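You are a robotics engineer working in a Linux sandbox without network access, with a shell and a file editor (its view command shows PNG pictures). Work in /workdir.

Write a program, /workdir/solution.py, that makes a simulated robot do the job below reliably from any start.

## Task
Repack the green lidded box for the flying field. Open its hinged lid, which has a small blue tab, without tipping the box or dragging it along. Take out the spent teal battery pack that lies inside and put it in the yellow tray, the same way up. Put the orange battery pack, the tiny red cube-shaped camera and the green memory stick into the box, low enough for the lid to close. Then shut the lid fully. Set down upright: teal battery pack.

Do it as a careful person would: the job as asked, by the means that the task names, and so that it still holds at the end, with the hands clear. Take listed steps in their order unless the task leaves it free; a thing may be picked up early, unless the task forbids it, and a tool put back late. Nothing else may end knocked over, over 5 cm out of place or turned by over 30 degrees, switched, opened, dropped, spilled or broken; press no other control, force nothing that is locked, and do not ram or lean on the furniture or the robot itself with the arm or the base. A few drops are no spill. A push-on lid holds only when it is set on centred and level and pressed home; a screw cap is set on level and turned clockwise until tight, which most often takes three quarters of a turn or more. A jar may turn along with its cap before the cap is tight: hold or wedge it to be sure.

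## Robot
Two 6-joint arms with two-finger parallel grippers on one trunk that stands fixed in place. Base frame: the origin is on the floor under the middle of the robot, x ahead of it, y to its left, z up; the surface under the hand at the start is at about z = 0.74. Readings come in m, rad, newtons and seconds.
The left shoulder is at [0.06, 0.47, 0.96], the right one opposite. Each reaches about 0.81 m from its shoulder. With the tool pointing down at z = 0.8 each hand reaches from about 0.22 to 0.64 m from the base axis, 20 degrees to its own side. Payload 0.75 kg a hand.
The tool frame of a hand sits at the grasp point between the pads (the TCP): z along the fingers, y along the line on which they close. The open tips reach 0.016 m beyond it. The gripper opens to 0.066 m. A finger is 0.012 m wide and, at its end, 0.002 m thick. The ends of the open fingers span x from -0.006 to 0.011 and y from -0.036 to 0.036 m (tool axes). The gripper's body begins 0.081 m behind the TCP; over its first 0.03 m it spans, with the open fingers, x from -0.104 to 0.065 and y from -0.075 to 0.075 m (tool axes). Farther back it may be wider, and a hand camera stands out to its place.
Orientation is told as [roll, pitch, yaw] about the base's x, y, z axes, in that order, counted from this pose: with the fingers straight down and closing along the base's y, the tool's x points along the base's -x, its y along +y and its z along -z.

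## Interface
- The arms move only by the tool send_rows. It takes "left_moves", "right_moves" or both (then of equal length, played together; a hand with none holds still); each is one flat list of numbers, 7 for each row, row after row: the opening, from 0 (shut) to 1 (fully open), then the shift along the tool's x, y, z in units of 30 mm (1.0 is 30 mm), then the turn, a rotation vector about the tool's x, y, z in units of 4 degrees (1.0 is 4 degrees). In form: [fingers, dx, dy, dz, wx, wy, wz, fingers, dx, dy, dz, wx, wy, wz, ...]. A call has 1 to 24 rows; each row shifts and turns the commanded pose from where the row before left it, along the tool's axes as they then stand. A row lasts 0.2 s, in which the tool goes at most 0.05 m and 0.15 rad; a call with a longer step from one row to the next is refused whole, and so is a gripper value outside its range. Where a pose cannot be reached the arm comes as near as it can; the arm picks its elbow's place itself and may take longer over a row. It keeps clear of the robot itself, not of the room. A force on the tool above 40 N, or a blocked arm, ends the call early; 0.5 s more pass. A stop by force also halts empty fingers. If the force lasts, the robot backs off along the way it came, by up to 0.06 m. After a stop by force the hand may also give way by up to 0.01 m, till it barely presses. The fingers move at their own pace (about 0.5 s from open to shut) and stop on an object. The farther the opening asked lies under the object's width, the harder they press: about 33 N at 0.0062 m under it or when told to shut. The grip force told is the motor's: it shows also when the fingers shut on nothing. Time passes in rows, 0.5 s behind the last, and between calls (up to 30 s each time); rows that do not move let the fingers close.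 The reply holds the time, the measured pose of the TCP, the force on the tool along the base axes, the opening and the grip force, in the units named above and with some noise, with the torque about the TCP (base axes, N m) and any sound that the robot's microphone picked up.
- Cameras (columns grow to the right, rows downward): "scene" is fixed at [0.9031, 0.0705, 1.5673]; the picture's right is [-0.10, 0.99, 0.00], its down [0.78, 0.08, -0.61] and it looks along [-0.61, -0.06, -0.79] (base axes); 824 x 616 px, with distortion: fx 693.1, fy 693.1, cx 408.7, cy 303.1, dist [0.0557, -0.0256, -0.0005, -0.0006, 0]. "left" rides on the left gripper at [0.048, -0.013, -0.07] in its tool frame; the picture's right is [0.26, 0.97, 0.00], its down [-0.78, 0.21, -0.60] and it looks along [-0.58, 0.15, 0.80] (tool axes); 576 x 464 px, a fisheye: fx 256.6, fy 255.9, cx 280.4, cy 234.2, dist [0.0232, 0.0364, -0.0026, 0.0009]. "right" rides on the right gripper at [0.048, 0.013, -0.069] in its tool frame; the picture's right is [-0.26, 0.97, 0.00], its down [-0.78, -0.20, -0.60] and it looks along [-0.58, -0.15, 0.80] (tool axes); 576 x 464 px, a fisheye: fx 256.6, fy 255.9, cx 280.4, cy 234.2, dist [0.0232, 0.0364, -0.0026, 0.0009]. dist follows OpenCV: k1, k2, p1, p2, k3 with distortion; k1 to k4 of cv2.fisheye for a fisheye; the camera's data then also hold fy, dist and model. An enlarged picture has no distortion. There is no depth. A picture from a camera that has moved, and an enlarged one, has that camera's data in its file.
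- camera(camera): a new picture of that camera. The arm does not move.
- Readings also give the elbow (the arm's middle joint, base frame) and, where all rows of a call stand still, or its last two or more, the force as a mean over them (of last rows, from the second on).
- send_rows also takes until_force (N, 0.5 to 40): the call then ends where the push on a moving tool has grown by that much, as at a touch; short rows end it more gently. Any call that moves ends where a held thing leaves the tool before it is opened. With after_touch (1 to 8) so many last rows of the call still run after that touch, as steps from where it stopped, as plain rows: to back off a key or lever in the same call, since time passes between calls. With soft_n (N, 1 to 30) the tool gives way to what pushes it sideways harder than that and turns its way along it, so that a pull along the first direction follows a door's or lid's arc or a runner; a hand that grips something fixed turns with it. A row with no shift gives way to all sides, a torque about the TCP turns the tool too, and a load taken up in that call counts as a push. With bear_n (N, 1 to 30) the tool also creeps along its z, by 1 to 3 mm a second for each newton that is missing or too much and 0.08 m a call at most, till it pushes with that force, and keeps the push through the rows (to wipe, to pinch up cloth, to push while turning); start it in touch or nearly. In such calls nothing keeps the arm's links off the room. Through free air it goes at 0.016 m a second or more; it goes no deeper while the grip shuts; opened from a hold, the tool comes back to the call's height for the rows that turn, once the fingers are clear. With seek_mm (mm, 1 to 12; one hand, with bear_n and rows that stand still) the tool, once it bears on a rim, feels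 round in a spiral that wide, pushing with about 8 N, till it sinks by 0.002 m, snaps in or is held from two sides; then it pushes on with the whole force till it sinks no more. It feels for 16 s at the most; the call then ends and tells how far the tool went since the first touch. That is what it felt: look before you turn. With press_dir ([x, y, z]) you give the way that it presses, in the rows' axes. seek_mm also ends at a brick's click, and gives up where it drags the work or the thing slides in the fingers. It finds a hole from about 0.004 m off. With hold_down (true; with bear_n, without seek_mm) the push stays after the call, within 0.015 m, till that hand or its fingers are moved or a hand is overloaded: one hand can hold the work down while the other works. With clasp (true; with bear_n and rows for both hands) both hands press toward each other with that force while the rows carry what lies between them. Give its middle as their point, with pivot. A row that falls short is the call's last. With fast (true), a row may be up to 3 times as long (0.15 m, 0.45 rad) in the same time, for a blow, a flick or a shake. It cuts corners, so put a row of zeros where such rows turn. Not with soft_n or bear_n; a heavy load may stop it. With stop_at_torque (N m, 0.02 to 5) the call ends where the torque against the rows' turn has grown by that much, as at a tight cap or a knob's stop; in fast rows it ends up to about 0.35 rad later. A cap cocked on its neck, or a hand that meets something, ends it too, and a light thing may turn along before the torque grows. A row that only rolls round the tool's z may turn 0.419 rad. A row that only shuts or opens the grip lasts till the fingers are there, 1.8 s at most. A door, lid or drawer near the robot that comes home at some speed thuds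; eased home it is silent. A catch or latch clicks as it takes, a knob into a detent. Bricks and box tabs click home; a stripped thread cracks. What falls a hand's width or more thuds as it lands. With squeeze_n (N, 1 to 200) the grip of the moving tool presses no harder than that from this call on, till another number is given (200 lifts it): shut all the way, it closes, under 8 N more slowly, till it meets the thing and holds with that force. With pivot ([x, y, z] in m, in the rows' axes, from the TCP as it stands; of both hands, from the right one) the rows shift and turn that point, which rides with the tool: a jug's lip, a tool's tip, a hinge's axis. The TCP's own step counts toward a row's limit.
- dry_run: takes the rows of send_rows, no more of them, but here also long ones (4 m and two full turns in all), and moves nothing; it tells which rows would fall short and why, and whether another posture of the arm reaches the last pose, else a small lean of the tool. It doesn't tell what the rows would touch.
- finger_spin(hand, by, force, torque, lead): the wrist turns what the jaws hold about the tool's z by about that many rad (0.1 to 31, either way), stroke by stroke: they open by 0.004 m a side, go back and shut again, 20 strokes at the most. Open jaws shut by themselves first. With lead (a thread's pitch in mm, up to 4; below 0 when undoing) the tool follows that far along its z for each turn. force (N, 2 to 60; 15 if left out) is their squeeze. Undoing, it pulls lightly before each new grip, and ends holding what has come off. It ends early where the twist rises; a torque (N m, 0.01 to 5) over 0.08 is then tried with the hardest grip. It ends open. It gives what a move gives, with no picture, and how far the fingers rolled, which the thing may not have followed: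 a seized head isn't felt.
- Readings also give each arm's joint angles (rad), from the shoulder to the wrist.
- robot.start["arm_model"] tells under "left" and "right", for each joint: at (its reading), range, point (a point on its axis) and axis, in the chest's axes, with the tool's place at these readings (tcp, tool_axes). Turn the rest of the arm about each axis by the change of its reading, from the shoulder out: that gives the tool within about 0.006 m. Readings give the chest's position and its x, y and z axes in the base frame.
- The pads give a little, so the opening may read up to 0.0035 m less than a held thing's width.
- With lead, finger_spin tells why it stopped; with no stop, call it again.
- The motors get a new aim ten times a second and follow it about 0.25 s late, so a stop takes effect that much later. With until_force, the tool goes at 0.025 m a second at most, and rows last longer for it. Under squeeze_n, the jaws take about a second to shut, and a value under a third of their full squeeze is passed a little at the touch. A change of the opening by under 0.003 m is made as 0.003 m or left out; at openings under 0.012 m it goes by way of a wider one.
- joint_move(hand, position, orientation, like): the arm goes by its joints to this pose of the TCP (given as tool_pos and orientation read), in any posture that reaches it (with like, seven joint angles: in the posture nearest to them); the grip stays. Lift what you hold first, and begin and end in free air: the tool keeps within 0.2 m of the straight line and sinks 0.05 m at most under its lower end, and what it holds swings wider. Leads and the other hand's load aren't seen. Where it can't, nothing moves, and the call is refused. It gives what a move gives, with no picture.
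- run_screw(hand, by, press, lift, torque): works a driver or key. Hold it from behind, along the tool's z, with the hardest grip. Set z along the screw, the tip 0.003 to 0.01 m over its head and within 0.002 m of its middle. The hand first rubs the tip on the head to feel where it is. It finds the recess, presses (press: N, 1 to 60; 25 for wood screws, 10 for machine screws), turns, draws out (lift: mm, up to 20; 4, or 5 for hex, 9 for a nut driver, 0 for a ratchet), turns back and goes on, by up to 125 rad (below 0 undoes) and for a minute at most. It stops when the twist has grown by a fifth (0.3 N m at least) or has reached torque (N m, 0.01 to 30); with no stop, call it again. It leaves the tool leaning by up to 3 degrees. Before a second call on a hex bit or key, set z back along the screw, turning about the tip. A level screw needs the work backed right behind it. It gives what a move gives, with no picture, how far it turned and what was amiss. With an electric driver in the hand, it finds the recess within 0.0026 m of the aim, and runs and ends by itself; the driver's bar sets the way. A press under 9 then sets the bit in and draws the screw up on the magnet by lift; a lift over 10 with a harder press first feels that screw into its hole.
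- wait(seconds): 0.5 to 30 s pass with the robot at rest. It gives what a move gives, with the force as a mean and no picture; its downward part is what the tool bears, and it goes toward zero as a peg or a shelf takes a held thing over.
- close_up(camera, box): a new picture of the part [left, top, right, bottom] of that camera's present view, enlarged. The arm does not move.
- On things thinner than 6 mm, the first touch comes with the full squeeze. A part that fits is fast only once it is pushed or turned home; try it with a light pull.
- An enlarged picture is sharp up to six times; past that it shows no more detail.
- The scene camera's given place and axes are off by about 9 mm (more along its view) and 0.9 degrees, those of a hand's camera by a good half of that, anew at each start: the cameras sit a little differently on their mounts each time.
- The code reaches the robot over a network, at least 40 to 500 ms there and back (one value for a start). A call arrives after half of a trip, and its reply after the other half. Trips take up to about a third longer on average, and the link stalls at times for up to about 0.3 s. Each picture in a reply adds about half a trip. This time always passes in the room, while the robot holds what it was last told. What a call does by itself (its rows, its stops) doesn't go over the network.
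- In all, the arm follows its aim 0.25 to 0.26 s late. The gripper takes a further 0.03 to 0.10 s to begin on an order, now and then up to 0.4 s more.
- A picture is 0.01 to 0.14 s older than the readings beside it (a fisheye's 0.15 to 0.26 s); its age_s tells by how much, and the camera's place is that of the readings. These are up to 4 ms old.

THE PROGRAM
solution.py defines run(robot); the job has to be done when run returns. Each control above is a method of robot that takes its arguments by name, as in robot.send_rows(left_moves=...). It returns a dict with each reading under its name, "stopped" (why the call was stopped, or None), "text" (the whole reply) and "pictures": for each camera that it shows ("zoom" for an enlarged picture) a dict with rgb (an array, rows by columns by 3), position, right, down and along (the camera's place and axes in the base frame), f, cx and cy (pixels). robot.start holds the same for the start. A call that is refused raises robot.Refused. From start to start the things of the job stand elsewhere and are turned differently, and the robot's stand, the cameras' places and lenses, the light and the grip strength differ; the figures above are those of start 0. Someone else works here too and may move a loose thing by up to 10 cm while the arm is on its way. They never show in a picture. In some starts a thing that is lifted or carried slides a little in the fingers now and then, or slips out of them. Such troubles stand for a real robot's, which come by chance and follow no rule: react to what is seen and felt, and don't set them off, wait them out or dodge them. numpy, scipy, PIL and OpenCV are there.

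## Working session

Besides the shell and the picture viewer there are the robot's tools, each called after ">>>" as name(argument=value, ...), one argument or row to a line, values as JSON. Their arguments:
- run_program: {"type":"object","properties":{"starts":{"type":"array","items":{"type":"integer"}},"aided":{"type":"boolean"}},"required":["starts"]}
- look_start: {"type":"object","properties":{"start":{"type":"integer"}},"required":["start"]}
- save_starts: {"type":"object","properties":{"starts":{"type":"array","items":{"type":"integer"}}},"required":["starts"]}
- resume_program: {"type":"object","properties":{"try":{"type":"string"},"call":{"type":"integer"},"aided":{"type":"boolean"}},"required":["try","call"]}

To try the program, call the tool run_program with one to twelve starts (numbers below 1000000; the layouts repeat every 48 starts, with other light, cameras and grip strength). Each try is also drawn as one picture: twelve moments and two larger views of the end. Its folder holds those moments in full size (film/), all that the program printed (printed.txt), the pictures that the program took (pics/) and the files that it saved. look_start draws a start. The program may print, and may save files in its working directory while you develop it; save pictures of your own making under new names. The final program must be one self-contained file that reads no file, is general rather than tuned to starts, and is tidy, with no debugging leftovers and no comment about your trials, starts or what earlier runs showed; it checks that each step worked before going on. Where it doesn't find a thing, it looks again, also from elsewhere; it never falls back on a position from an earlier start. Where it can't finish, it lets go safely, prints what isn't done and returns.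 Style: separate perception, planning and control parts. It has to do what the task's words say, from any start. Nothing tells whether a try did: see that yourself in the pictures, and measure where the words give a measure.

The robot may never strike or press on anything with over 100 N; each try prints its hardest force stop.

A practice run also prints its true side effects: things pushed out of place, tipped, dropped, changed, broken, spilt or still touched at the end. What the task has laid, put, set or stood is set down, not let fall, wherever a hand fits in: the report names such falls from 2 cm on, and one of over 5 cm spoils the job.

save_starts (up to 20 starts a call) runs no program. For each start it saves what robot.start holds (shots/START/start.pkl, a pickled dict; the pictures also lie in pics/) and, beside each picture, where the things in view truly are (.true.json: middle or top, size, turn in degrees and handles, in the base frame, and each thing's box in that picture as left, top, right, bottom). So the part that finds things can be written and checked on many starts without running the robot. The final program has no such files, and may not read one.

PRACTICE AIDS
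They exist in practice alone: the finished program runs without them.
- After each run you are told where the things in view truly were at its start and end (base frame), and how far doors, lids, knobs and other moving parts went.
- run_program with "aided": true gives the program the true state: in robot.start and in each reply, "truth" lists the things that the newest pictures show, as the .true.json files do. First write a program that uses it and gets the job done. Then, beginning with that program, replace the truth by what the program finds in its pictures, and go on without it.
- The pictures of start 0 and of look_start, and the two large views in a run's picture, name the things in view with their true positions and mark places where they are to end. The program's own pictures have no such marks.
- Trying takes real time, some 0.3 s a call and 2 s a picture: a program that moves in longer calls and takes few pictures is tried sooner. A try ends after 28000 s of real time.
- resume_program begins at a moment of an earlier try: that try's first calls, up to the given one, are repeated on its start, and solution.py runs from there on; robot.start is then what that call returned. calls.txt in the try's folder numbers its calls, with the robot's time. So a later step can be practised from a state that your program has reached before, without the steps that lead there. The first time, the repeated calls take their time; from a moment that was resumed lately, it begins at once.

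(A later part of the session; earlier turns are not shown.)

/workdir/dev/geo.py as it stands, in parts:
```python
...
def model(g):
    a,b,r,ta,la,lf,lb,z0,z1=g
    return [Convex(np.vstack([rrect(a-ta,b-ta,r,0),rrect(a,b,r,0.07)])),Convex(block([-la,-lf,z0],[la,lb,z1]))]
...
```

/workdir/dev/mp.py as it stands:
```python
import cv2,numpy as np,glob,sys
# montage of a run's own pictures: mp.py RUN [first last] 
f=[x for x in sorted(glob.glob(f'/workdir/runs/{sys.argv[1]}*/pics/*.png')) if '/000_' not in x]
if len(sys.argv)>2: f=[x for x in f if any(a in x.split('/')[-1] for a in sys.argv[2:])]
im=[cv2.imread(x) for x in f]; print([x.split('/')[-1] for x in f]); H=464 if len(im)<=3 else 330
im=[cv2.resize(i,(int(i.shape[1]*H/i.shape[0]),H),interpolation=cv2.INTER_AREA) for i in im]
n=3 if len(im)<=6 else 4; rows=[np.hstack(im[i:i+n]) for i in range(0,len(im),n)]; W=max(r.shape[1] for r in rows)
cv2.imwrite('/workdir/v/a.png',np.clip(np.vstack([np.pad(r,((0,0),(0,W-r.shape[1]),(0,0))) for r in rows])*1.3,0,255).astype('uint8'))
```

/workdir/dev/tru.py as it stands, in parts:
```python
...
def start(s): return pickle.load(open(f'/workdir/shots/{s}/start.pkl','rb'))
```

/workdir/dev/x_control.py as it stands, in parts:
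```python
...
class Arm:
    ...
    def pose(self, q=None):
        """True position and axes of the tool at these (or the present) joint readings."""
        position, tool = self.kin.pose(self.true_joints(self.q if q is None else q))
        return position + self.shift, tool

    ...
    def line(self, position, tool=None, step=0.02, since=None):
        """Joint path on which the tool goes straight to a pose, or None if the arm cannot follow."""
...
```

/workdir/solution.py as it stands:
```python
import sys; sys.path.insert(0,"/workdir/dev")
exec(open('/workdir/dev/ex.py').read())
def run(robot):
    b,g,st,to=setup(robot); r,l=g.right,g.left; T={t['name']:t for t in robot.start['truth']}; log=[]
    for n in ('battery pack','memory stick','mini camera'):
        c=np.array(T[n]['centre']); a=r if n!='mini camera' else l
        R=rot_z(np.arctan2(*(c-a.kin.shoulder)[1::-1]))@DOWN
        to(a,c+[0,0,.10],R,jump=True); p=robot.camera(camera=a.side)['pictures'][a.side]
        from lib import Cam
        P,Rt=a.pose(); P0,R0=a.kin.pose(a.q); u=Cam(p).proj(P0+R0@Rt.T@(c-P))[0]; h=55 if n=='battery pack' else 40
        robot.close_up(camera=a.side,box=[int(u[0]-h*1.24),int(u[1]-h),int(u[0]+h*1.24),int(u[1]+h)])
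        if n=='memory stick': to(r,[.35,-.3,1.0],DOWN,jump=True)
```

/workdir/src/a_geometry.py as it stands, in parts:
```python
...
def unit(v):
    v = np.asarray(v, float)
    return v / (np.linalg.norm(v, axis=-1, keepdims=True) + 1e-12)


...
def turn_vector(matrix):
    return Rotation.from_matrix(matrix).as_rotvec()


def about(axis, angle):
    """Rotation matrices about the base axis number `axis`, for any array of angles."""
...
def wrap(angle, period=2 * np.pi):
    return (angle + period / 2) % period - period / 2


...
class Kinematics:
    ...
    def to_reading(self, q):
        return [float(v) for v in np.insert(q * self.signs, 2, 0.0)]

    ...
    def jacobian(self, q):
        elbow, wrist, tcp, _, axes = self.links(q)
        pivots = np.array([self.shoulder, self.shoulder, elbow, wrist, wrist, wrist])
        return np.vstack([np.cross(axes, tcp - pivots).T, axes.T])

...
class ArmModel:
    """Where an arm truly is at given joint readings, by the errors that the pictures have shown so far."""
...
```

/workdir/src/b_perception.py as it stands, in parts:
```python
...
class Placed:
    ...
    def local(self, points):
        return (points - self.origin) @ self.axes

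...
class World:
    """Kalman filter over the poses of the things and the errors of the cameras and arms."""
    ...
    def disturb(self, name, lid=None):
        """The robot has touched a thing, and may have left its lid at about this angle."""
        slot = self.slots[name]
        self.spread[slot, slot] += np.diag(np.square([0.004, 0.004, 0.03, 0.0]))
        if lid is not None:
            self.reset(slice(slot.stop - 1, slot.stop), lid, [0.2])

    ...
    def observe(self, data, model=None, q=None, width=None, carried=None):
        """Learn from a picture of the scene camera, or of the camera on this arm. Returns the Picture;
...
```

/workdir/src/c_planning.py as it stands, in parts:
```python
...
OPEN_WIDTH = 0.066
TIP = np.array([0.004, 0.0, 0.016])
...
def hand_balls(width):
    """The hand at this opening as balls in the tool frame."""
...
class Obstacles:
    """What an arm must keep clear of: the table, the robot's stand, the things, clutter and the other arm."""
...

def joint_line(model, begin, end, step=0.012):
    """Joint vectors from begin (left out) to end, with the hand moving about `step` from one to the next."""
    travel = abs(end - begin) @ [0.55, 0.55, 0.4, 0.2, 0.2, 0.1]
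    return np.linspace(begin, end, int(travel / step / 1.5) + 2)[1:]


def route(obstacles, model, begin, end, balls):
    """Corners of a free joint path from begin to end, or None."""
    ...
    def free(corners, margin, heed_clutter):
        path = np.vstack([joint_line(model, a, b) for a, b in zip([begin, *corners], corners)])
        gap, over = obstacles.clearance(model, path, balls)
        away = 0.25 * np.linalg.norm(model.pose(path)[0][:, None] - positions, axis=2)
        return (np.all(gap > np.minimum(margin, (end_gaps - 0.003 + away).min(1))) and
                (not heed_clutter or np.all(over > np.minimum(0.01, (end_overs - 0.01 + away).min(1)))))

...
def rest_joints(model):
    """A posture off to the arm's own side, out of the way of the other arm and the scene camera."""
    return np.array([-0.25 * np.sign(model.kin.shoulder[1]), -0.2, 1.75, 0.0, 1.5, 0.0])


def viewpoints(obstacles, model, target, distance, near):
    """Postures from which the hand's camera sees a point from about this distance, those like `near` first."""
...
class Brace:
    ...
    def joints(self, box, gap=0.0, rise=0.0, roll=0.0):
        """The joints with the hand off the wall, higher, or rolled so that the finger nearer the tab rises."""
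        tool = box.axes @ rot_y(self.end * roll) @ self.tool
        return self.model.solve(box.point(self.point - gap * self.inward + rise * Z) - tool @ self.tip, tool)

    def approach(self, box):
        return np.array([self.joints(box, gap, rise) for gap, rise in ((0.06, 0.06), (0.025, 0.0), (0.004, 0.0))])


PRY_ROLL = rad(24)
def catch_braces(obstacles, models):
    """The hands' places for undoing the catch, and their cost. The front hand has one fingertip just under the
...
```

```bash
cd /workdir && cat > src/d_control.py <<'EOF'


# ----------------------------------------------------------------------------
# Control
# ----------------------------------------------------------------------------

ROW_SHIFT, ROW_TURN, MOST_ROWS = 0.03, rad(4), 24


class Arm:
    """One arm: where it is (q), where it is meant to be (goal), and what it is told in order to get there (aim)."""

    SAG = np.array([0, 3.18, 1.5, 19, 9, 0]) * 1e-3
    PLAY = np.array([2.5, 11, 7, 3, 3.4, 3.2]) * 1e-3
    PLAY_BY_WEIGHT = np.array([0, 1.2, 0, 0, 0, 0]) * 1e-3
    STIFFNESS = np.array([172.0, 320.0, 370.0, 62.0, 130.0, 30.0])

    def __init__(self, model, start):
        self.model, self.kin, self.side = model, model.kin, model.side
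        self.read(start)
        self.opening = self.width
        self.forget_command()

    def read(self, reply):
        self.q, self.width = self.model.joints(reply), reply[self.side + "_width"]

    def forget_command(self):
        """After a stop the robot takes the pose that it has reached as its command."""
        self.aim, self.goal = self.q.copy(), self.q.copy()
        self.way, self.trim, self.load, self.wanted_load = np.zeros((4, 6))

    def point(self, local=np.zeros(3), q=None):
        position, tool = self.model.pose(self.q if q is None else q)
        return position + tool @ local

    def lag(self, local=np.zeros(3)):
        """How far a point of the tool is from where it is meant to be."""
        return self.point(local) - self.point(local, self.goal)

    def shifted(self, shift, step=0.02):
        """A straight path from the goal on; it stands still if the arm cannot go that way."""
        path = self.model.line(self.goal, self.point(q=self.goal) + shift, step=step)
        return self.goal[None] if path is None else path

    def push(self, force, local=np.zeros(3)):
        """From the next move on, let a point of the tool push with this force."""
        lever = self.model.pose(self.q)[1] @ local
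        self.wanted_load = self.kin.jacobian(self.q).T @ np.r_[force, np.cross(lever, force)]

    def aim_for(self, q):
        """The command that brings the joints to q against sag and friction, there to push as wanted."""
        change = q - self.goal + (self.wanted_load - self.load) / self.STIFFNESS
        self.way = np.where(abs(change) > 3e-4, np.sign(change), self.way)
        self.goal, self.load = q, self.wanted_load
        weight = self.kin.weight(q)
        friction = self.way * (self.PLAY + self.PLAY_BY_WEIGHT * abs(weight))
        return q - self.SAG * weight + friction + self.load / self.STIFFNESS + self.trim

    def step_to(self, aim):
        """The shift and turn, in the tool's axes, from the present command to another."""
        (p0, p1), (r0, r1) = self.kin.pose(np.array([self.aim, aim]))
        return r0.T @ (p1 - p0), turn_vector(r0.T @ r1)

    def rows_needed(self, aim):
        shift, swing = self.step_to(aim)
        return int(max(np.linalg.norm(shift) / 0.045, np.linalg.norm(swing) / 0.135)) + 1

    def row(self, aim):
        shift, swing = self.step_to(aim)
        self.aim = aim
        return [float(v) for v in (np.clip(self.opening / OPEN_WIDTH, 0, 1), *shift / ROW_SHIFT, *swing / ROW_TURN)]


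class Rig:
    """Both arms and the link to the robot."""

    def __init__(self, robot, models):
        self.robot, self.text = robot, ""
        self.arms = {model: Arm(model, robot.start) for model in models}

    def take(self, reply):
        self.text = reply["text"]
        for arm in self.arms.values():
            arm.read(reply)
            if reply["stopped"]:
                arm.forget_command()
        return not reply["stopped"]

    def picture(self, camera):
        return self.robot.camera(camera=camera)["pictures"][camera]

    def move(self, paths):
        """Play {arm: joint path} together, a pose or less a row; False if the robot stopped early."""
        rows = {arm: [] for arm in paths}
        for index in range(max(len(path) for path in paths.values())):
            aims = {arm: arm.aim_for(path[min(index, len(path) - 1)]) for arm, path in paths.items()}
            count = max(arm.rows_needed(aim) for arm, aim in aims.items())
            for arm, aim in aims.items():
                rows[arm] += [arm.row(between) for between in np.linspace(arm.aim, aim, count + 1)[1:]]
        for first in range(0, len(rows[arm]), MOST_ROWS):
            moves = {arm.side + "_moves": sum(own[first:first + MOST_ROWS], []) for arm, own in rows.items()}
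            if not self.take(self.robot.send_rows(**moves)):
                return False
        return True

    def hold(self, arm, rows=1):
        return self.move({arm: [arm.goal] * rows})

    def set_opening(self, arm, opening):
        arm.opening = opening
        return self.hold(arm, 3)

    def align(self, arm):
        """Have the robot's command, which the rows only change, set to a known pose: the present one."""
        q = arm.q
        position, tool = arm.kin.pose(q)
        orientation = Rotation.from_matrix(tool @ DOWN).as_euler("xyz")
        reached = self.take(self.robot.joint_move(hand=arm.side, position=position.tolist(),
                                                  orientation=orientation.tolist(), like=arm.kin.to_reading(q)))
        arm.forget_command()
        arm.aim = q if reached else arm.q

    def settle(self, arm, tolerance=0.0012):
        """In free air, take out what the arm still lacks of its goal."""
        for _ in range(3):
            if np.linalg.norm(arm.lag(TIP)) < tolerance:
                break
            lack = arm.goal - arm.q
            arm.trim = np.clip(arm.trim + 0.8 * lack * (np.sign(lack) == arm.way), -0.03, 0.03)
            goal, arm.goal = arm.goal, arm.goal - lack * (abs(lack) > 0.002)
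            if not self.move({arm: [goal]}):
                return False
        return True
EOF
cat > src/e_task.py <<'EOF'


# ----------------------------------------------------------------------------
# The job
# ----------------------------------------------------------------------------

class Setback(Exception):
    """A step did not work; it may be tried anew from the state in which things now are."""


class Worker:
    """Looking and getting about."""

    def __init__(self, robot):
        self.models = [ArmModel(robot.start, side) for side in ("left", "right")]
        self.rig, self.world = Rig(robot, self.models), World(self.models)
        self.arms, self.held = self.rig.arms, None
        self.world.observe(robot.start["pictures"]["scene"])
        for arm in self.arms.values():
            self.world.observe(robot.start["pictures"][arm.side], arm.model, arm.q, arm.width)
        for arm in self.arms.values():
            self.rig.align(arm)

    def obstacles(self):
        things = {name: self.world[name] for name in self.world.floors}
        return Obstacles(things, self.world.clutter, {model: arm.q for model, arm in self.arms.items()})

    def look(self, arm=None):
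        """Take in a picture of this arm's camera, or of the scene camera."""
        if arm is None:
            return self.world.observe(self.rig.picture("scene"), carried=self.held and self.held.name)
        self.rig.hold(arm)
        return self.world.observe(self.rig.picture(arm.side), arm.model, arm.q, arm.width, self.held and self.held.name)

    def follow(self, arm, path):
        if not self.rig.move({arm: path}):
            raise Setback(f"the {arm.side} arm was stopped")

    def travel(self, arm, q, opening=None):
        """Go to q by a free way, with the fingers set to this opening on the way."""
        holding = self.held and self.held.model is arm.model
        balls = self.held.balls if holding else hand_balls(max(arm.opening, opening or 0.0))
        corners = route(self.obstacles(), arm.model, arm.goal, q, balls)
        if corners is None:
            raise Setback(f"no free way for the {arm.side} arm")
        arm.opening = arm.opening if opening is None else opening
        legs = [joint_line(a, b, 0.02 if holding else 0.03) for a, b in zip([arm.goal, *corners], corners)]
        self.follow(arm, np.vstack([[*leg, leg[-1]] for leg in legs]))

    def park(self, arm):
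        if np.any(abs(arm.goal - rest_joints(arm.model)) > 0.1):
            self.travel(arm, rest_joints(arm.model))

    def take_turn(self, model):
        """The arm of this model, once the other is out of its way."""
        for other, arm in self.arms.items():
            if other is not model:
                self.park(arm)
        return self.arms[model]

    def view(self, arm, target, distance):
        """Look at a point from about this distance; None if the arm cannot."""
        for q in viewpoints(self.obstacles(), arm.model, target, distance, arm.goal)[:1]:
            self.travel(arm, q, OPEN_WIDTH)
            return self.look(arm)
        return None


class Lid:
    """Opening and shutting the box."""

    def __init__(self, worker):
        self.worker, self.rig, self.world = worker, worker.rig, worker.world

    def angle(self):
        return self.world["box"].pose[3]

    def place_braces(self):
        """Bring both hands close to their walls, looking on the way."""
        worker = self.worker
        *braces, cost = catch_braces(worker.obstacles(), worker.models)
        if not np.isfinite(cost):
            raise Setback("no room for the hands at the catch")
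        for brace in braces:
            arm = worker.arms[brace.model]
            for stage in range(3):
                q = brace.approach(self.world["box"])[stage]
                if stage == 0:
                    worker.travel(arm, q, brace.opening)
                else:
                    worker.follow(arm, joint_line(arm.goal, q, 0.012))
                self.rig.settle(arm)
                if stage < 2:
                    worker.look(arm)
        return braces

    def undo_catch(self, squeeze):
        """With the box clamped between the hands, one fingertip bears down in the seam under the lid, and the
        hand rolls about it till the other fingertip has lifted the tab."""
        front, rear = self.place_braces()
        pry, stay = self.worker.arms[front.model], self.worker.arms[rear.model]
        box = self.world["box"]
        lifter = front.tip * [1, -1, 1]
        sink = 0.0

        def step(force, down=0.0, rise=0.0, roll=0.0):
            nonlocal sink
            sink += 0.6 * (box.local(stay.point(rear.tip))[2] - rear.point[2])
            pry.push(force * box.axes @ front.inward - down * Z, front.tip)
            stay.push(force * box.axes @ rear.inward, rear.tip)
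            done = self.rig.move({pry: [front.joints(box, 0.0, rise, roll)],
                                  stay: [rear.joints(box, 0.0, -np.clip(sink, -0.01, 0.012))]})
            trace("catch", force, down, round(rise * 1e3, 1), round(np.degrees(roll), 1), box.local(pry.point(front.tip)) * 1e3, box.local(pry.point(lifter)) * 1e3, box.local(stay.point(rear.tip)) * 1e3, round(sink * 1e3, 1))
            if not done:
                raise Setback("an arm was stopped at the catch")
            return box.local(pry.point(front.tip))[2], box.local(pry.point(lifter))[2]

        try:
            for force in (0, 8, 16):
                seam, _ = step(force)
            for rise in np.arange(0.004, 0.0181, 0.002):
                seam, _ = step(16, rise=rise)
                if front.point[2] + rise - seam > 0.005 and seam > BOX_HEIGHT - 0.004:
                    break
            rise = seam - front.point[2]
            step(16, 0, rise)
            step((16 + squeeze) / 2, 4, rise)
            step(squeeze, 6, rise)
            for roll in np.arange(rad(3), PRY_ROLL + rad(6), rad(1.5)):
                height, lifted = step(squeeze, 6, rise, roll)
                if abs(height - seam) > 0.004 or lifted > height - 0.001:
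                    break
            for share in (0.6, 0.3, 0.0):
                step(share * squeeze, share * 6, rise, roll)
        finally:
            self.world.disturb("box", lid=rad(1.3))
            for arm in (pry, stay):
                arm.push(np.zeros(3))
            self.rig.move({pry: pry.shifted(box.axes @ [0, -0.03, 0.006], 0.006), stay: [rear.joints(box, 0.004)]})
        self.worker.look(pry)
        self.worker.follow(pry, pry.shifted(box.axes @ [0, -0.04, 0.04]))
        self.worker.look(pry)
        self.worker.look()
        return pry, stay


def run(robot):
    worker = Worker(robot)
    for arm in worker.arms.values():
        worker.take_turn(arm.model)
        box = worker.world["box"]
        toward = unit((arm.kin.shoulder - box.origin) * [1, 1, 0])
        worker.view(arm, box.origin + 0.06 * toward, 0.34)
        worker.view(arm, box.origin + 0.14 * toward, 0.24)
    lid = Lid(worker)
    lid.undo_catch(25)
    trace("lid", np.degrees(lid.angle()))
EOF
sed -i 's/def joint_line(model, begin, end, step=0.012)/def joint_line(begin, end, step=0.012)/; s/joint_line(model, a, b)/joint_line(a, b)/' src/c_planning.py
cat > dev/harness.py <<'EOF'

# ---- development harness ----
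import pickle as _pk, time as _tm, traceback as _tb
np.set_printoptions(suppress=True, linewidth=250, precision=1)
_S = dict(truth={}, events=[], calls=0, last=None, worker=None)
_NM = {'box':'battery safe','tray':'yellow reject tray','orange pack':'orange','teal pack':'teal','camera':'mini camera','stick':'memory stick'}
def _note(reply):
    for t in reply.get('truth') or []:
        n = t['name']
        if n == 'battery pack': n = 'teal' if max(t['size'][2], sorted(t['size'])[1]) > 0.041 else 'orange'
        _S['truth'][n] = t
def _state():
    T = _S['truth']
    if 'battery safe' not in T: return ''
    b = T['battery safe']; _S.setdefault('b0', np.array(b['centre']))
    return 'box %s y%.0f t%.0f lid %.1f' % ((np.array(b['centre']) - _S['b0']) * 1e3, b['yaw'], b['tilt'], T.get('battery safe lid', {}).get('now', -1))
def trace(*a):
    r = _S['last']
    print('[%d]' % _S['calls'], *a, '|', *(['F', np.array(r['right_wrist_force']).round(), np.array(r['left_wrist_force']).round()] if r and a[0] in ('catch','press') else []), _state())
class _Spy:
    def __init__(s, robot): s.r, s.start, s.Refused = robot, robot.start, robot.Refused; _note(s.start)
    def __getattr__(s, k):
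        def f(**kw):
            _S['calls'] += 1
            r = getattr(s.r, k)(**kw); _note(r)
            if 'left_tool_pos' in r:
                _S['last'] = r
                x = [l for l in r['text'].split('\n') if l and not l.startswith(('left', 'right', 'chest', 't:'))]
                if x or r['stopped']: print('[%d]' % _S['calls'], '!!', r['stopped'], x if not r['stopped'] else [l for l in x if r['stopped'] not in l], np.array(r['right_wrist_force']).round(), np.array(r['left_wrist_force']).round(), _state())
            return r
        return f
def _wrap(name):
    old = getattr(World, name)
    def f(self, *a, **k):
        out = old(self, *a, **k)
        _S['events'].append((name, [x.side if isinstance(x, ArmModel) else x for x in a], k, dict(_S['truth']), _S['calls']))
        if name == 'observe':
            T = _S['truth']; s = ''
            for n in out.found:
                p = self[n].pose; t = T.get(_NM[n])
                if t is None: s += ' %s(%.0f,%.0f,%.0f)' % (n[:3], p[0]*1e3, p[1]*1e3, np.degrees(p[2])); continue
                c = np.array(t['centre'][:2]); y = rad(t['yaw'])
                if n == 'camera': y -= np.pi / 2; c = c - 0.0055 * np.array([np.cos(y), np.sin(y)])
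                s += ' %s(%.0f,%.0f,%.0f)' % (n[:3], *(p[:2] - c) * 1e3, np.degrees(wrap(p[2] - y, 2*np.pi if n in ('box','camera') else np.pi)))
                if n == 'box': s += 'lid%.1f/%.1f' % (np.degrees(p[3]), T.get('battery safe lid', {}).get('now', -1))
            print('[%d]' % _S['calls'], 'see', a[1].side if len(a) > 1 and a[1] else 'scene', s)
        return out
    setattr(World, name, f)
for _n in ('observe', 'disturb', 'expect', 'forget'): _wrap(_n)
_run = run
def run(robot):
    t0 = _tm.time()
    try: _run(_Spy(robot))
    except Exception: _tb.print_exc(file=__import__('sys').stdout)
    print('calls', _S['calls'], 'real %.0f' % (_tm.time() - t0), 'sim', _S['last'] and _S['last']['t'], _state())
    st = {k: v for k, v in robot.start.items() if k != 'pictures'}
    _pk.dump((st, _S['events']), open('events.pkl', 'wb'))
EOF
cat > mk.sh <<'EOF'
#!/bin/bash
# mk.sh dev|final
cd /workdir
if [ "$1" = final ]; then cat src/[a-e]_*.py | grep -v '^ *trace(' > solution.py; else cat src/[a-e]_*.py dev/harness.py > solution.py; fi
python -m py_compile solution.py && wc -l solution.py
EOF
chmod +x mk.sh; ./mk.sh dev; df -h /workdir | tail -1
```

```text
1617 solution.py
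/dev/vda        252G  2.0G   80G   3% /
```

>>> run_program(
  starts=[13,0],
  aided=true,
)

```text
start 13: the program ran to its end; ended at 108 s after 69 calls; force stops 0; side effects: none; picture: runs/029_start13/film.png
truly, at the start (base frame, m): battery safe lid middle [0.51, -0.049, 0.813], turned to -0.0 degrees (shut 0.0, open 115.0); yellow reject tray middle [0.463, -0.291, 0.75], turned 93.0 degrees; battery pack middle [0.319, -0.105, 0.759], turned -105.0 degrees; battery safe middle [0.51, -0.048, 0.775], turned 0.0 degrees; mini camera middle [0.34, 0.08, 0.749], turned -8.0 degrees; memory stick middle [0.345, -0.017, 0.744], turned -24.0 degrees; capacitor middle [0.329, 0.232, 0.751], turned 45.0 degrees; paper cup middle [0.451, 0.295, 0.786], turned 133.0 degrees; capacitor middle [0.387, 0.353, 0.751], turned 96.0 degrees
truly, at the end (base frame, m): battery safe lid middle [0.51, -0.051, 0.813], turned to -0.0 degrees (shut 0.0, open 115.0); yellow reject tray middle [0.463, -0.291, 0.75], turned 93.0 degrees; battery pack middle [0.319, -0.105, 0.759], turned -105.0 degrees; battery safe middle [0.51, -0.05, 0.775], turned 0.0 degrees; mini camera middle [0.34, 0.08, 0.749], turned -8.0 degrees; memory stick middle [0.345, -0.017, 0.744], turned -24.0 degrees; capacitor middle [0.329, 0.232, 0.751], turned 45.0 degrees; paper cup middle [0.451, 0.295, 0.786], turned 133.0 degrees; wire reel middle [0.718, 0.131, 0.753], turned -49.0 degrees; capacitor middle [0.387, 0.353, 0.751], turned 96.0 degrees; half-built quadcopter middle [0.613, 0.384, 0.758], turned 63.0 degrees
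truly, parts that move: battery safe lid turns from 0 (shut) to 115 (open) degrees: -0 at the start, -0 to 0.1 on the way, -0 at the end
 60.5] 1.4 | F [  8. -12.  -9.] [-5. 21.  5.] box [ 0. -1.  0.] y0 t0 lid -0.0
[50] catch 16 0.0 8.0 0.0 [-54.3 -80.5  67.8] [ -8.4 -82.5  53.8] [-36.7  80.9  60.3] 1.7 | F [ 14. -10. -11.] [-5. 20.  5.] box [ 0. -1.  0.] y0 t0 lid -0.0
[51] catch 16 0.0 10.0 0.0 [-54.2 -80.5  69.8] [ -8.3 -82.6  55.9] [-36.7  80.9  60.1] 1.9 | F [ 15. -10. -11.] [-6. 20.  6.] box [ 0. -1.  0.] y0 t0 lid -0.0
[52] catch 16 0.0 12.0 0.0 [-54.2 -80.2  71. ] [ -8.3 -82.3  56.9] [-36.9  80.6  60. ] 1.9 | F [ 16.  -8. -12.] [-3. 19.  7.] box [ 0. -1.  0.] y0 t0 lid 0.1
[53] catch 16 0.0 14.0 0.0 [-54.4 -80.4  71. ] [ -8.6 -82.5  56.9] [-37.   80.5  60. ] 1.9 | F [ 16.  -9. -13.] [-3. 18.  6.] box [ 0. -1.  0.] y0 t0 lid 0.1
[54] catch 16 0.0 16.0 0.0 [-54.8 -80.5  74.2] [ -9.  -82.6  60.1] [-37.1  80.3  59.8] 1.9 | F [ 17.  -8. -13.] [-3. 18.  5.] box [ 0. -2.  2.] y0 t1 lid 0.1
[55] catch 16 0.0 18.0 0.0 [-54.7 -80.5  75.6] [ -8.8 -82.6  61.5] [-36.8  80.2  59.6] 1.8 | F [ 17.  -8. -12.] [ 0. 18.  4.] box [ 0. -2.  2.] y0 t2 lid 0.1
[56] catch 16 0 13.6 0.0 [-53.  -80.2  75.1] [ -7.  -82.5  61.5] [-37.4  80.3  59.3] 1.6 | F [-12. -20.   4.] [11.  6. -8.] box [ 0. -2.  2.] y0 t1 lid 0.1
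[57] catch 20.5 4 13.6 0.0 [-54.6 -81.   70.9] [ -8.7 -83.2  57.1] [-37.5  79.6  60.3] 1.2 | F [  2. -19.   3.] [ 6. 13. -8.] box [ 0. -2.  0.] y0 t0 lid 0.1
[58] catch 25 6 13.6 0.0 [-55.2 -81.1  70.9] [ -9.3 -83.2  57. ] [-37.5  79.5  60.8] 1.4 | F [ -7. -27.   8.] [-2. 24. -8.] box [ 0. -2.  0.] y0 t0 lid 0.1
[59] catch 25 6 13.6 3.0 [-54.5 -81.3  71. ] [ -8.  -83.6  59. ] [-35.7  79.4  61.2] 1.8 | F [ 18. -19.  -8.] [-1. 25.  6.] box [ 0. -2.  0.] y0 t0 lid 0.1
[60] catch 15.0 3.5999999999999996 13.6 3.0 [-54.8 -81.4  71.1] [ -8.3 -83.6  59.4] [-37.5  79.5  58.4] 2.5 | F [ 14.  -7. -11.] [ 5. 10.  4.] box [ 0. -3.  0.] y0 t0 lid 0.1
[61] catch 7.5 1.7999999999999998 13.6 3.0 [-55.8 -81.5  71.5] [ -9.4 -83.5  59.7] [-39.6  79.9  56.3] 1.6 | F [  6.  -3. -10.] [3. 3. 3.] box [ 0. -2.  0.] y0 t0 lid 0.1
[62] catch 0.0 0.0 13.6 3.0 [-54.  -82.7  73.6] [ -7.5 -84.9  61.8] [-43.6  80.9  55.3] -0.6 | F [  6.   3. -10.] [ 4. -3. -8.] box [ 0. -2.  0.] y0 t0 lid -0.0
[65] see right  box(-7,-2,0)lid0.3/-0.0 tra(-3,-3,0) ora(-7,-4,-2)
[68] see right  box(-6,-3,0)lid0.4/-0.0 tra(-4,-4,0) ora(-7,-5,-0)
[69] see scene  box(-7,-3,1)lid0.4/-0.0 tra(-4,-3,0) ora(-6,-6,1) sti(-14,-3,2)
[69] lid 0.43917324599636104 | box [ 0. -2.  0.] y0 t0 lid -0.0
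calls 69 real 143 sim 106.6 box [ 0. -2.  0.] y0 t0 lid -0.0

start 0: the program ran to its end; ended at 96 s after 66 calls; force stops 0; side effects: none; picture: runs/029_start0/film.png
truly, at the start (base frame, m): battery safe lid middle [0.544, -0.001, 0.813], turned to -0.0 degrees (shut 0.0, open 115.0); yellow reject tray middle [0.263, -0.174, 0.75], turned -85.0 degrees; battery pack middle [0.247, 0.045, 0.759], turned -154.0 degrees; battery safe middle [0.544, 0.0, 0.775], turned 0.0 degrees; mini camera middle [0.489, 0.128, 0.749], turned -119.0 degrees; memory stick middle [0.389, 0.197, 0.744], turned 147.0 degrees; capacitor middle [0.279, 0.332, 0.751], turned 45.0 degrees; paper cup middle [0.401, 0.395, 0.786], turned 133.0 degrees
truly, at the end (base frame, m): battery safe lid middle [0.544, -0.001, 0.817], turned to 2.6 degrees (shut 0.0, open 115.0); battery pack middle [0.544, -0.001, 0.766], turned 0.0 degrees; yellow reject tray middle [0.263, -0.174, 0.75], turned -85.0 degrees; battery pack middle [0.247, 0.045, 0.759], turned -154.0 degrees; battery safe middle [0.544, -0.001, 0.775], turned 0.0 degrees; mini camera middle [0.489, 0.128, 0.749], turned -119.0 degrees; memory stick middle [0.389, 0.197, 0.744], turned 147.0 degrees; wire reel middle [0.753, 0.179, 0.753], turned -49.0 degrees; paper cup middle [0.401, 0.395, 0.786], turned 133.0 degrees; capacitor middle [0.279, 0.332, 0.751], turned 45.0 degrees; half-built quadcopter middle [0.563, 0.484, 0.758], turned 63.0 degrees; capacitor middle [0.337, 0.453, 0.751], turned 96.0 degrees
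truly, parts that move: battery safe lid turns from 0 (shut) to 115 (open) degrees: -0 at the start, -0 to 3.2 on the way, 2.6 at the end
] catch 25 6 6.6 0.0 [-51.  -81.9  67.9] [ -5.2 -84.6  53.7] [-38.1  80.7  60.1] 0.2 | F [ -2. -28.  12.] [ 6. 22. -8.] box [ 0. -1.  0.] y0 t0 lid 0.1
[47] catch 25 6 6.6 3.0 [-50.  -81.9  67.9] [ -3.5 -84.5  56.4] [-38.   80.5  60.8] 0.2 | F [ 23. -15.  -4.] [ 6. 22. -8.] box [ 0. -1.  0.] y0 t0 lid 0.1
[48] catch 25 6 6.6 4.5 [-49.9 -82.3  68. ] [ -3.2 -84.9  57.3] [-38.   80.2  61.8] 0.7 | F [ 24. -14.  -4.] [-6. 30.  6.] box [ 0. -1.  0.] y0 t0 lid 0.1
[49] catch 25 6 6.6 6.0 [-49.3 -82.4  68.1] [ -2.3 -85.3  59.1] [-37.9  79.9  61.5] 1.8 | F [ 24. -16.  -5.] [-9. 30.  5.] box [ 0. -2.  0.] y0 t0 lid 0.1
[50] catch 25 6 6.6 7.5 [-49.7 -82.5  68.1] [ -2.5 -85.6  59.7] [-37.8  79.8  60.3] 2.7 | F [ 23. -16.  -5.] [-8. 31.  5.] box [ 0. -2.  0.] y0 t0 lid 0.1
[51] catch 25 6 6.6 9.0 [-49.5 -82.6  68. ] [ -2.2 -85.7  60.5] [-37.8  79.7  59.8] 2.9 | F [ 24. -17.  -4.] [-8. 31.  6.] box [ 0. -2.  0.] y0 t0 lid 0.3
[52] catch 25 6 6.6 10.5 [-49.  -83.3  67.9] [ -1.5 -86.5  61.7] [-37.2  79.1  60. ] 2.8 | F [ 23. -17.  -5.] [12. 19. -7.] box [ 0. -2.  0.] y0 t0 lid 0.6
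[53] catch 25 6 6.6 12.0 [-48.8 -83.3  68. ] [ -1.2 -86.5  63.3] [-37.   78.9  60.4] 2.8 | F [ 20. -17.  -4.] [ 2. 23. -7.] box [ 0. -2.  0.] y0 t0 lid 1.1
[54] catch 25 6 6.6 13.5 [-49.3 -83.5  68. ] [ -1.5 -86.5  64.9] [-36.2  79.3  60.8] 3.1 | F [ 23. -16.  -4.] [ 2. 25.  5.] box [ 0. -3.  0.] y0 t0 lid 3.2
[55] catch 25 6 6.6 15.0 [-49.2 -83.5  68.1] [ -1.3 -86.3  66.1] [-36.2  79.2  60.4] 3.6 | F [ 22. -16.  -4.] [-1. 27.  5.] box [ 0. -3.  0.] y0 t0 lid 2.6
[56] catch 25 6 6.6 16.5 [-49.  -83.5  67.8] [ -1.1 -86.3  67. ] [-36.4  78.9  60. ] 3.8 | F [ 22. -17.  -5.] [-7. 30.  6.] box [ 0. -3.  0.] y0 t0 lid 2.6
[57] catch 15.0 3.5999999999999996 6.6 16.5 [-49.2 -83.4  67.8] [ -1.3 -86.2  67.2] [-39.3  78.7  57.6] 3.8 | F [  9. -11.  -5.] [ 6. 11.  3.] box [ 0. -3.  0.] y0 t0 lid 2.7
[58] catch 7.5 1.7999999999999998 6.6 16.5 [-49.3 -82.9  68.3] [ -1.4 -85.6  67.9] [-41.1  79.1  57.7] 2.3 | F [17. -1. -8.] [19. -5. -9.] box [ 0. -2.  0.] y0 t0 lid 2.8
[59] catch 0.0 0.0 6.6 16.5 [-49.6 -82.6  68.7] [ -1.7 -85.3  68.2] [-42.   79.4  58.1] 1.0 | F [17.  5. -8.] [ 11.  -7. -10.] box [ 0. -2.  0.] y0 t0 lid 2.8
[62] see right  box(2,-1,0)lid3.3/2.6 ora(-1,2,-0)
[65] see right  box(1,-1,-0)lid2.8/2.6 ora(0,1,-0)
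[66] see scene  box(0,-0,-0)lid2.8/2.6 tra(-1,2,-1) ora(-1,1,-1)
[66] lid 2.7677751084969278 | box [ 0. -2.  0.] y0 t0 lid 2.6
calls 66 real 138 sim 94.5 box [ 0. -2.  0.] y0 t0 lid 2.6
```

```bash
cd /workdir && cut -c1-200 runs/029_start13/printed.txt | head -24; cut -c1-200 runs/029_start0/printed.txt | head -22; python dev/mp.py 029_start0
```

```text
[0] see scene  box(4,-2,0)lid0.0/-0.0 tra(7,-1,-0) ora(10,-3,2) cam(6,-4,-1)
[0] see left  box(-0,-10,1)lid0.0/-0.0 tra(4,-10,0) ora(-0,-14,-0) sti(-6,-9,0) cam(-3,-13,-0)
[0] see right  box(1,-7,0)lid0.0/-0.0 tra(1,-6,0) ora(0,-9,-0) sti(-5,-7,0) cam(-0,-9,-1)
[6] see left  box(-6,-6,1)lid0.0/-0.0 tra(-4,-5,1) sti(-10,-8,2) cam(-7,-12,-0)
[9] see left  box(-7,-2,1)lid0.0/-0.0 sti(-11,-1,1) cam(-8,-4,1)
[14] see right  box(-7,-2,1)lid0.0/-0.0 tra(-5,-4,1) sti(-12,-4,0) cam(-9,-6,1)
[17] see right  box(-7,-2,1)lid0.0/-0.0 tra(-3,-2,1) ora(-6,-5,1) sti(-13,-3,1)
[21] see right  box(-7,-2,1)lid0.0/-0.0 tra(-4,-3,0) ora(-8,-5,1)
[27] see right  box(-7,-2,1)lid0.0/-0.0 tra(-3,-3,0) ora(4,-7,-6)
[37] see left  box(-6,-3,1)lid0.0/-0.0 ora(-4,-1,-1) sti(-12,-2,1) cam(-9,-6,0)
[41] see left  sti(-12,-2,2)
[45] catch 0 0.0 0.0 0.0 [-54.8 -81.   58.6] [ -9.1 -83.4  44.4] [-38.8  81.8  59.4] 0.5 | F [-10.  -4.   4.] [-12.  12.   5.] box [0. 0. 0.] y0 t0 lid -0.0
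[46] catch 8 0.0 0.0 0.0 [-51.  -79.7  61.9] [ -5.1 -82.1  48.1] [-38.6  81.6  59.5] 0.1 | F [ -2. -11.  -7.] [ 2.  7. -8.] box [0. 0. 0.] y0 t0 lid -0.0
[47] catch 16 0.0 0.0 0.0 [-50.1 -79.9  62.7] [ -4.2 -82.4  48.9] [-36.   81.2  61. ] -0.2 | F [ -2. -20.  -7.] [17.  4. -8.] box [0. 0. 0.] y0 t0 lid -0.0
[48] catch 16 0.0 4.0 0.0 [-53.7 -80.4  63.3] [ -7.9 -82.8  49.3] [-35.9  80.8  61.5] 0.5 | F [ 17. -12. -10.] [ 2. 14.  3.] box [ 0. -1.  0.] y0 t0 lid -0.0
[49] catch 16 0.0 6.0 0.0 [-54.8 -80.2  64.4] [ -9.  -82.4  50.1] [-36.8  80.9  60.5] 1.4 | F [  8. -12.  -9.] [-5. 21.  5.] box [ 0. -1.  0.] y0 t0 lid -0.0
[50] catch 16 0.0 8.0 0.0 [-54.3 -80.5  67.8] [ -8.4 -82.5  53.8] [-36.7  80.9  60.3] 1.7 | F [ 14. -10. -11.] [-5. 20.  5.] box [ 0. -1.  0.] y0 t0 lid -0.0
[51] catch 16 0.0 10.0 0.0 [-54.2 -80.5  69.8] [ -8.3 -82.6  55.9] [-36.7  80.9  60.1] 1.9 | F [ 15. -10. -11.] [-6. 20.  6.] box [ 0. -1.  0.] y0 t0 lid -0.0
[52] catch 16 0.0 12.0 0.0 [-54.2 -80.2  71. ] [ -8.3 -82.3  56.9] [-36.9  80.6  60. ] 1.9 | F [ 16.  -8. -12.] [-3. 19.  7.] box [ 0. -1.  0.] y0 t0 lid 0.1
[53] catch 16 0.0 14.0 0.0 [-54.4 -80.4  71. ] [ -8.6 -82.5  56.9] [-37.   80.5  60. ] 1.9 | F [ 16.  -9. -13.] [-3. 18.  6.] box [ 0. -1.  0.] y0 t0 lid 0.1
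[54] catch 16 0.0 16.0 0.0 [-54.8 -80.5  74.2] [ -9.  -82.6  60.1] [-37.1  80.3  59.8] 1.9 | F [ 17.  -8. -13.] [-3. 18.  5.] box [ 0. -2.  2.] y0 t1 lid 0.1
[55] catch 16 0.0 18.0 0.0 [-54.7 -80.5  75.6] [ -8.8 -82.6  61.5] [-36.8  80.2  59.6] 1.8 | F [ 17.  -8. -12.] [ 0. 18.  4.] box [ 0. -2.  2.] y0 t2 lid 0.1
[56] catch 16 0 13.6 0.0 [-53.  -80.2  75.1] [ -7.  -82.5  61.5] [-37.4  80.3  59.3] 1.6 | F [-12. -20.   4.] [11.  6. -8.] box [ 0. -2.  2.] y0 t1 lid 0.1
[57] catch 20.5 4 13.6 0.0 [-54.6 -81.   70.9] [ -8.7 -83.2  57.1] [-37.5  79.6  60.3] 1.2 | F [  2. -19.   3.] [ 6. 13. -8.] box [ 0. -2.  0.] y0 t0 lid 0.1
[0] see scene  box(-10,6,0)lid-0.0/-0.0 tra(-8,8,0) ora(-11,7,-1) sti(-5,4,-0) cam(-10,7,1)
[0] see left  box(-7,7,-1)lid-0.0/-0.0 tra(-11,13,-1) ora(-7,13,-1) sti(1,7,-1) cam(-5,8,0)
[0] see right  box(-7,3,-1)lid-0.0/-0.0 tra(-12,6,-1) ora(-8,7,-2) sti(-1,2,-1)
[6] see left  box(-5,3,-1)lid-0.0/-0.0 sti(3,2,-1) cam(-3,2,-0)
[9] see left  box(3,5,3)lid-0.0/-0.0 sti(5,-1,-1) cam(-2,-1,-1)
[14] see right  box(-1,1,-1)lid-0.0/-0.0 ora(-3,5,-2)
[17] see right  box(0,1,-1)lid0.0/-0.0 ora(-2,5,-2)
[22] see right  box(1,3,-1)lid-0.0/-0.0 ora(-0,4,-0)
[25] see right  box(1,2,-0)lid-0.0/-0.0 ora(-0,3,1)
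[31] see left  box(1,-1,-0)lid-0.0/-0.0 tra(-2,3,-0) ora(-0,2,-0) cam(1,1,0)
[34] see left  cam(1,1,0)
[36] catch 0 0.0 0.0 0.0 [-50.5 -81.3  61.7] [ -4.7 -84.   47.6] [-39.9  81.5  59. ] -0.0 | F [-17. -10.   5.] [-16.  11.   5.] box [0. 0. 0.] y0 t0 lid -0.0
[37] catch 8 0.0 0.0 0.0 [-49.7 -81.   62.4] [ -3.9 -83.7  48.5] [-39.6  81.5  59.9] -0.6 | F [  0. -12.  -6.] [-5. 14. -8.] box [0. 0. 0.] y0 t0 lid -0.0
[38] catch 16 0.0 0.0 0.0 [-49.5 -81.   62.9] [ -3.6 -83.6  49. ] [-39.3  81.5  60.6] -0.7 | F [  7. -16.  -7.] [-3. 20. -8.] box [0. 0. 0.] y0 t0 lid -0.0
[39] catch 16 0.0 4.0 0.0 [-50.6 -81.4  65.4] [ -4.7 -83.9  51.4] [-38.1  81.3  61.4] -0.3 | F [ 23.  -7. -11.] [-12.  25.   5.] box [0. 0. 0.] y0 t0 lid -0.0
[40] catch 16 0.0 6.0 0.0 [-51.1 -81.4  66.7] [ -5.3 -84.   52.6] [-38.4  81.3  60. ] 0.5 | F [ 24.  -6. -10.] [-14.  26.   6.] box [0. 0. 0.] y0 t0 lid -0.0
[41] catch 16 0.0 8.0 0.0 [-51.3 -81.4  67.8] [ -5.5 -84.   53.7] [-38.3  81.2  59.8] 0.5 | F [ 18.  -8. -10.] [-13.  27.   5.] box [0. 0. 0.] y0 t0 lid -0.0
[42] catch 16 0.0 10.0 0.0 [-51.6 -81.3  68.5] [ -5.8 -83.9  54.4] [-37.9  80.8  59.9] 0.4 | F [ 21.  -8. -11.] [-8. 22.  4.] box [ 0. -1.  0.] y0 t0 lid 0.1
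[43] catch 16 0.0 12.0 0.0 [-52.1 -81.6  68.6] [ -6.3 -84.1  54.5] [-37.9  80.6  60.1] 0.4 | F [ 23.  -7. -13.] [-7. 23.  4.] box [ 0. -1.  0.] y0 t0 lid 0.1
[44] catch 16 0 6.6 0.0 [-51.1 -81.6  68.4] [ -5.1 -84.   54.7] [-37.4  80.5  60. ] 0.4 | F [-21. -28.   7.] [-1. 20.  5.] box [ 0. -1.  0.] y0 t0 lid 0.1
[45] catch 20.5 4 6.6 0.0 [-50.7 -81.5  68.1] [ -4.7 -83.9  54.5] [-38.4  80.7  59.6] 0.4 | F [ 10. -18.   8.] [18. 14. -9.] box [ 0. -1.  0.] y0 t0 lid 0.1
[46] catch 25 6 6.6 0.0 [-51.  -81.9  67.9] [ -5.2 -84.6  53.7] [-38.1  80.7  60.1] 0.2 | F [ -2. -28.  12.] [ 6. 22. -8.] box [ 0. -1.  0.] y0 t0 lid 0.1
['007_left.png', '011_left.png', '018_right.png', '021_right.png', '027_right.png', '031_right.png', '038_left.png', '042_left.png', '075_right.png', '078_right.png', '079_scene.png']
```

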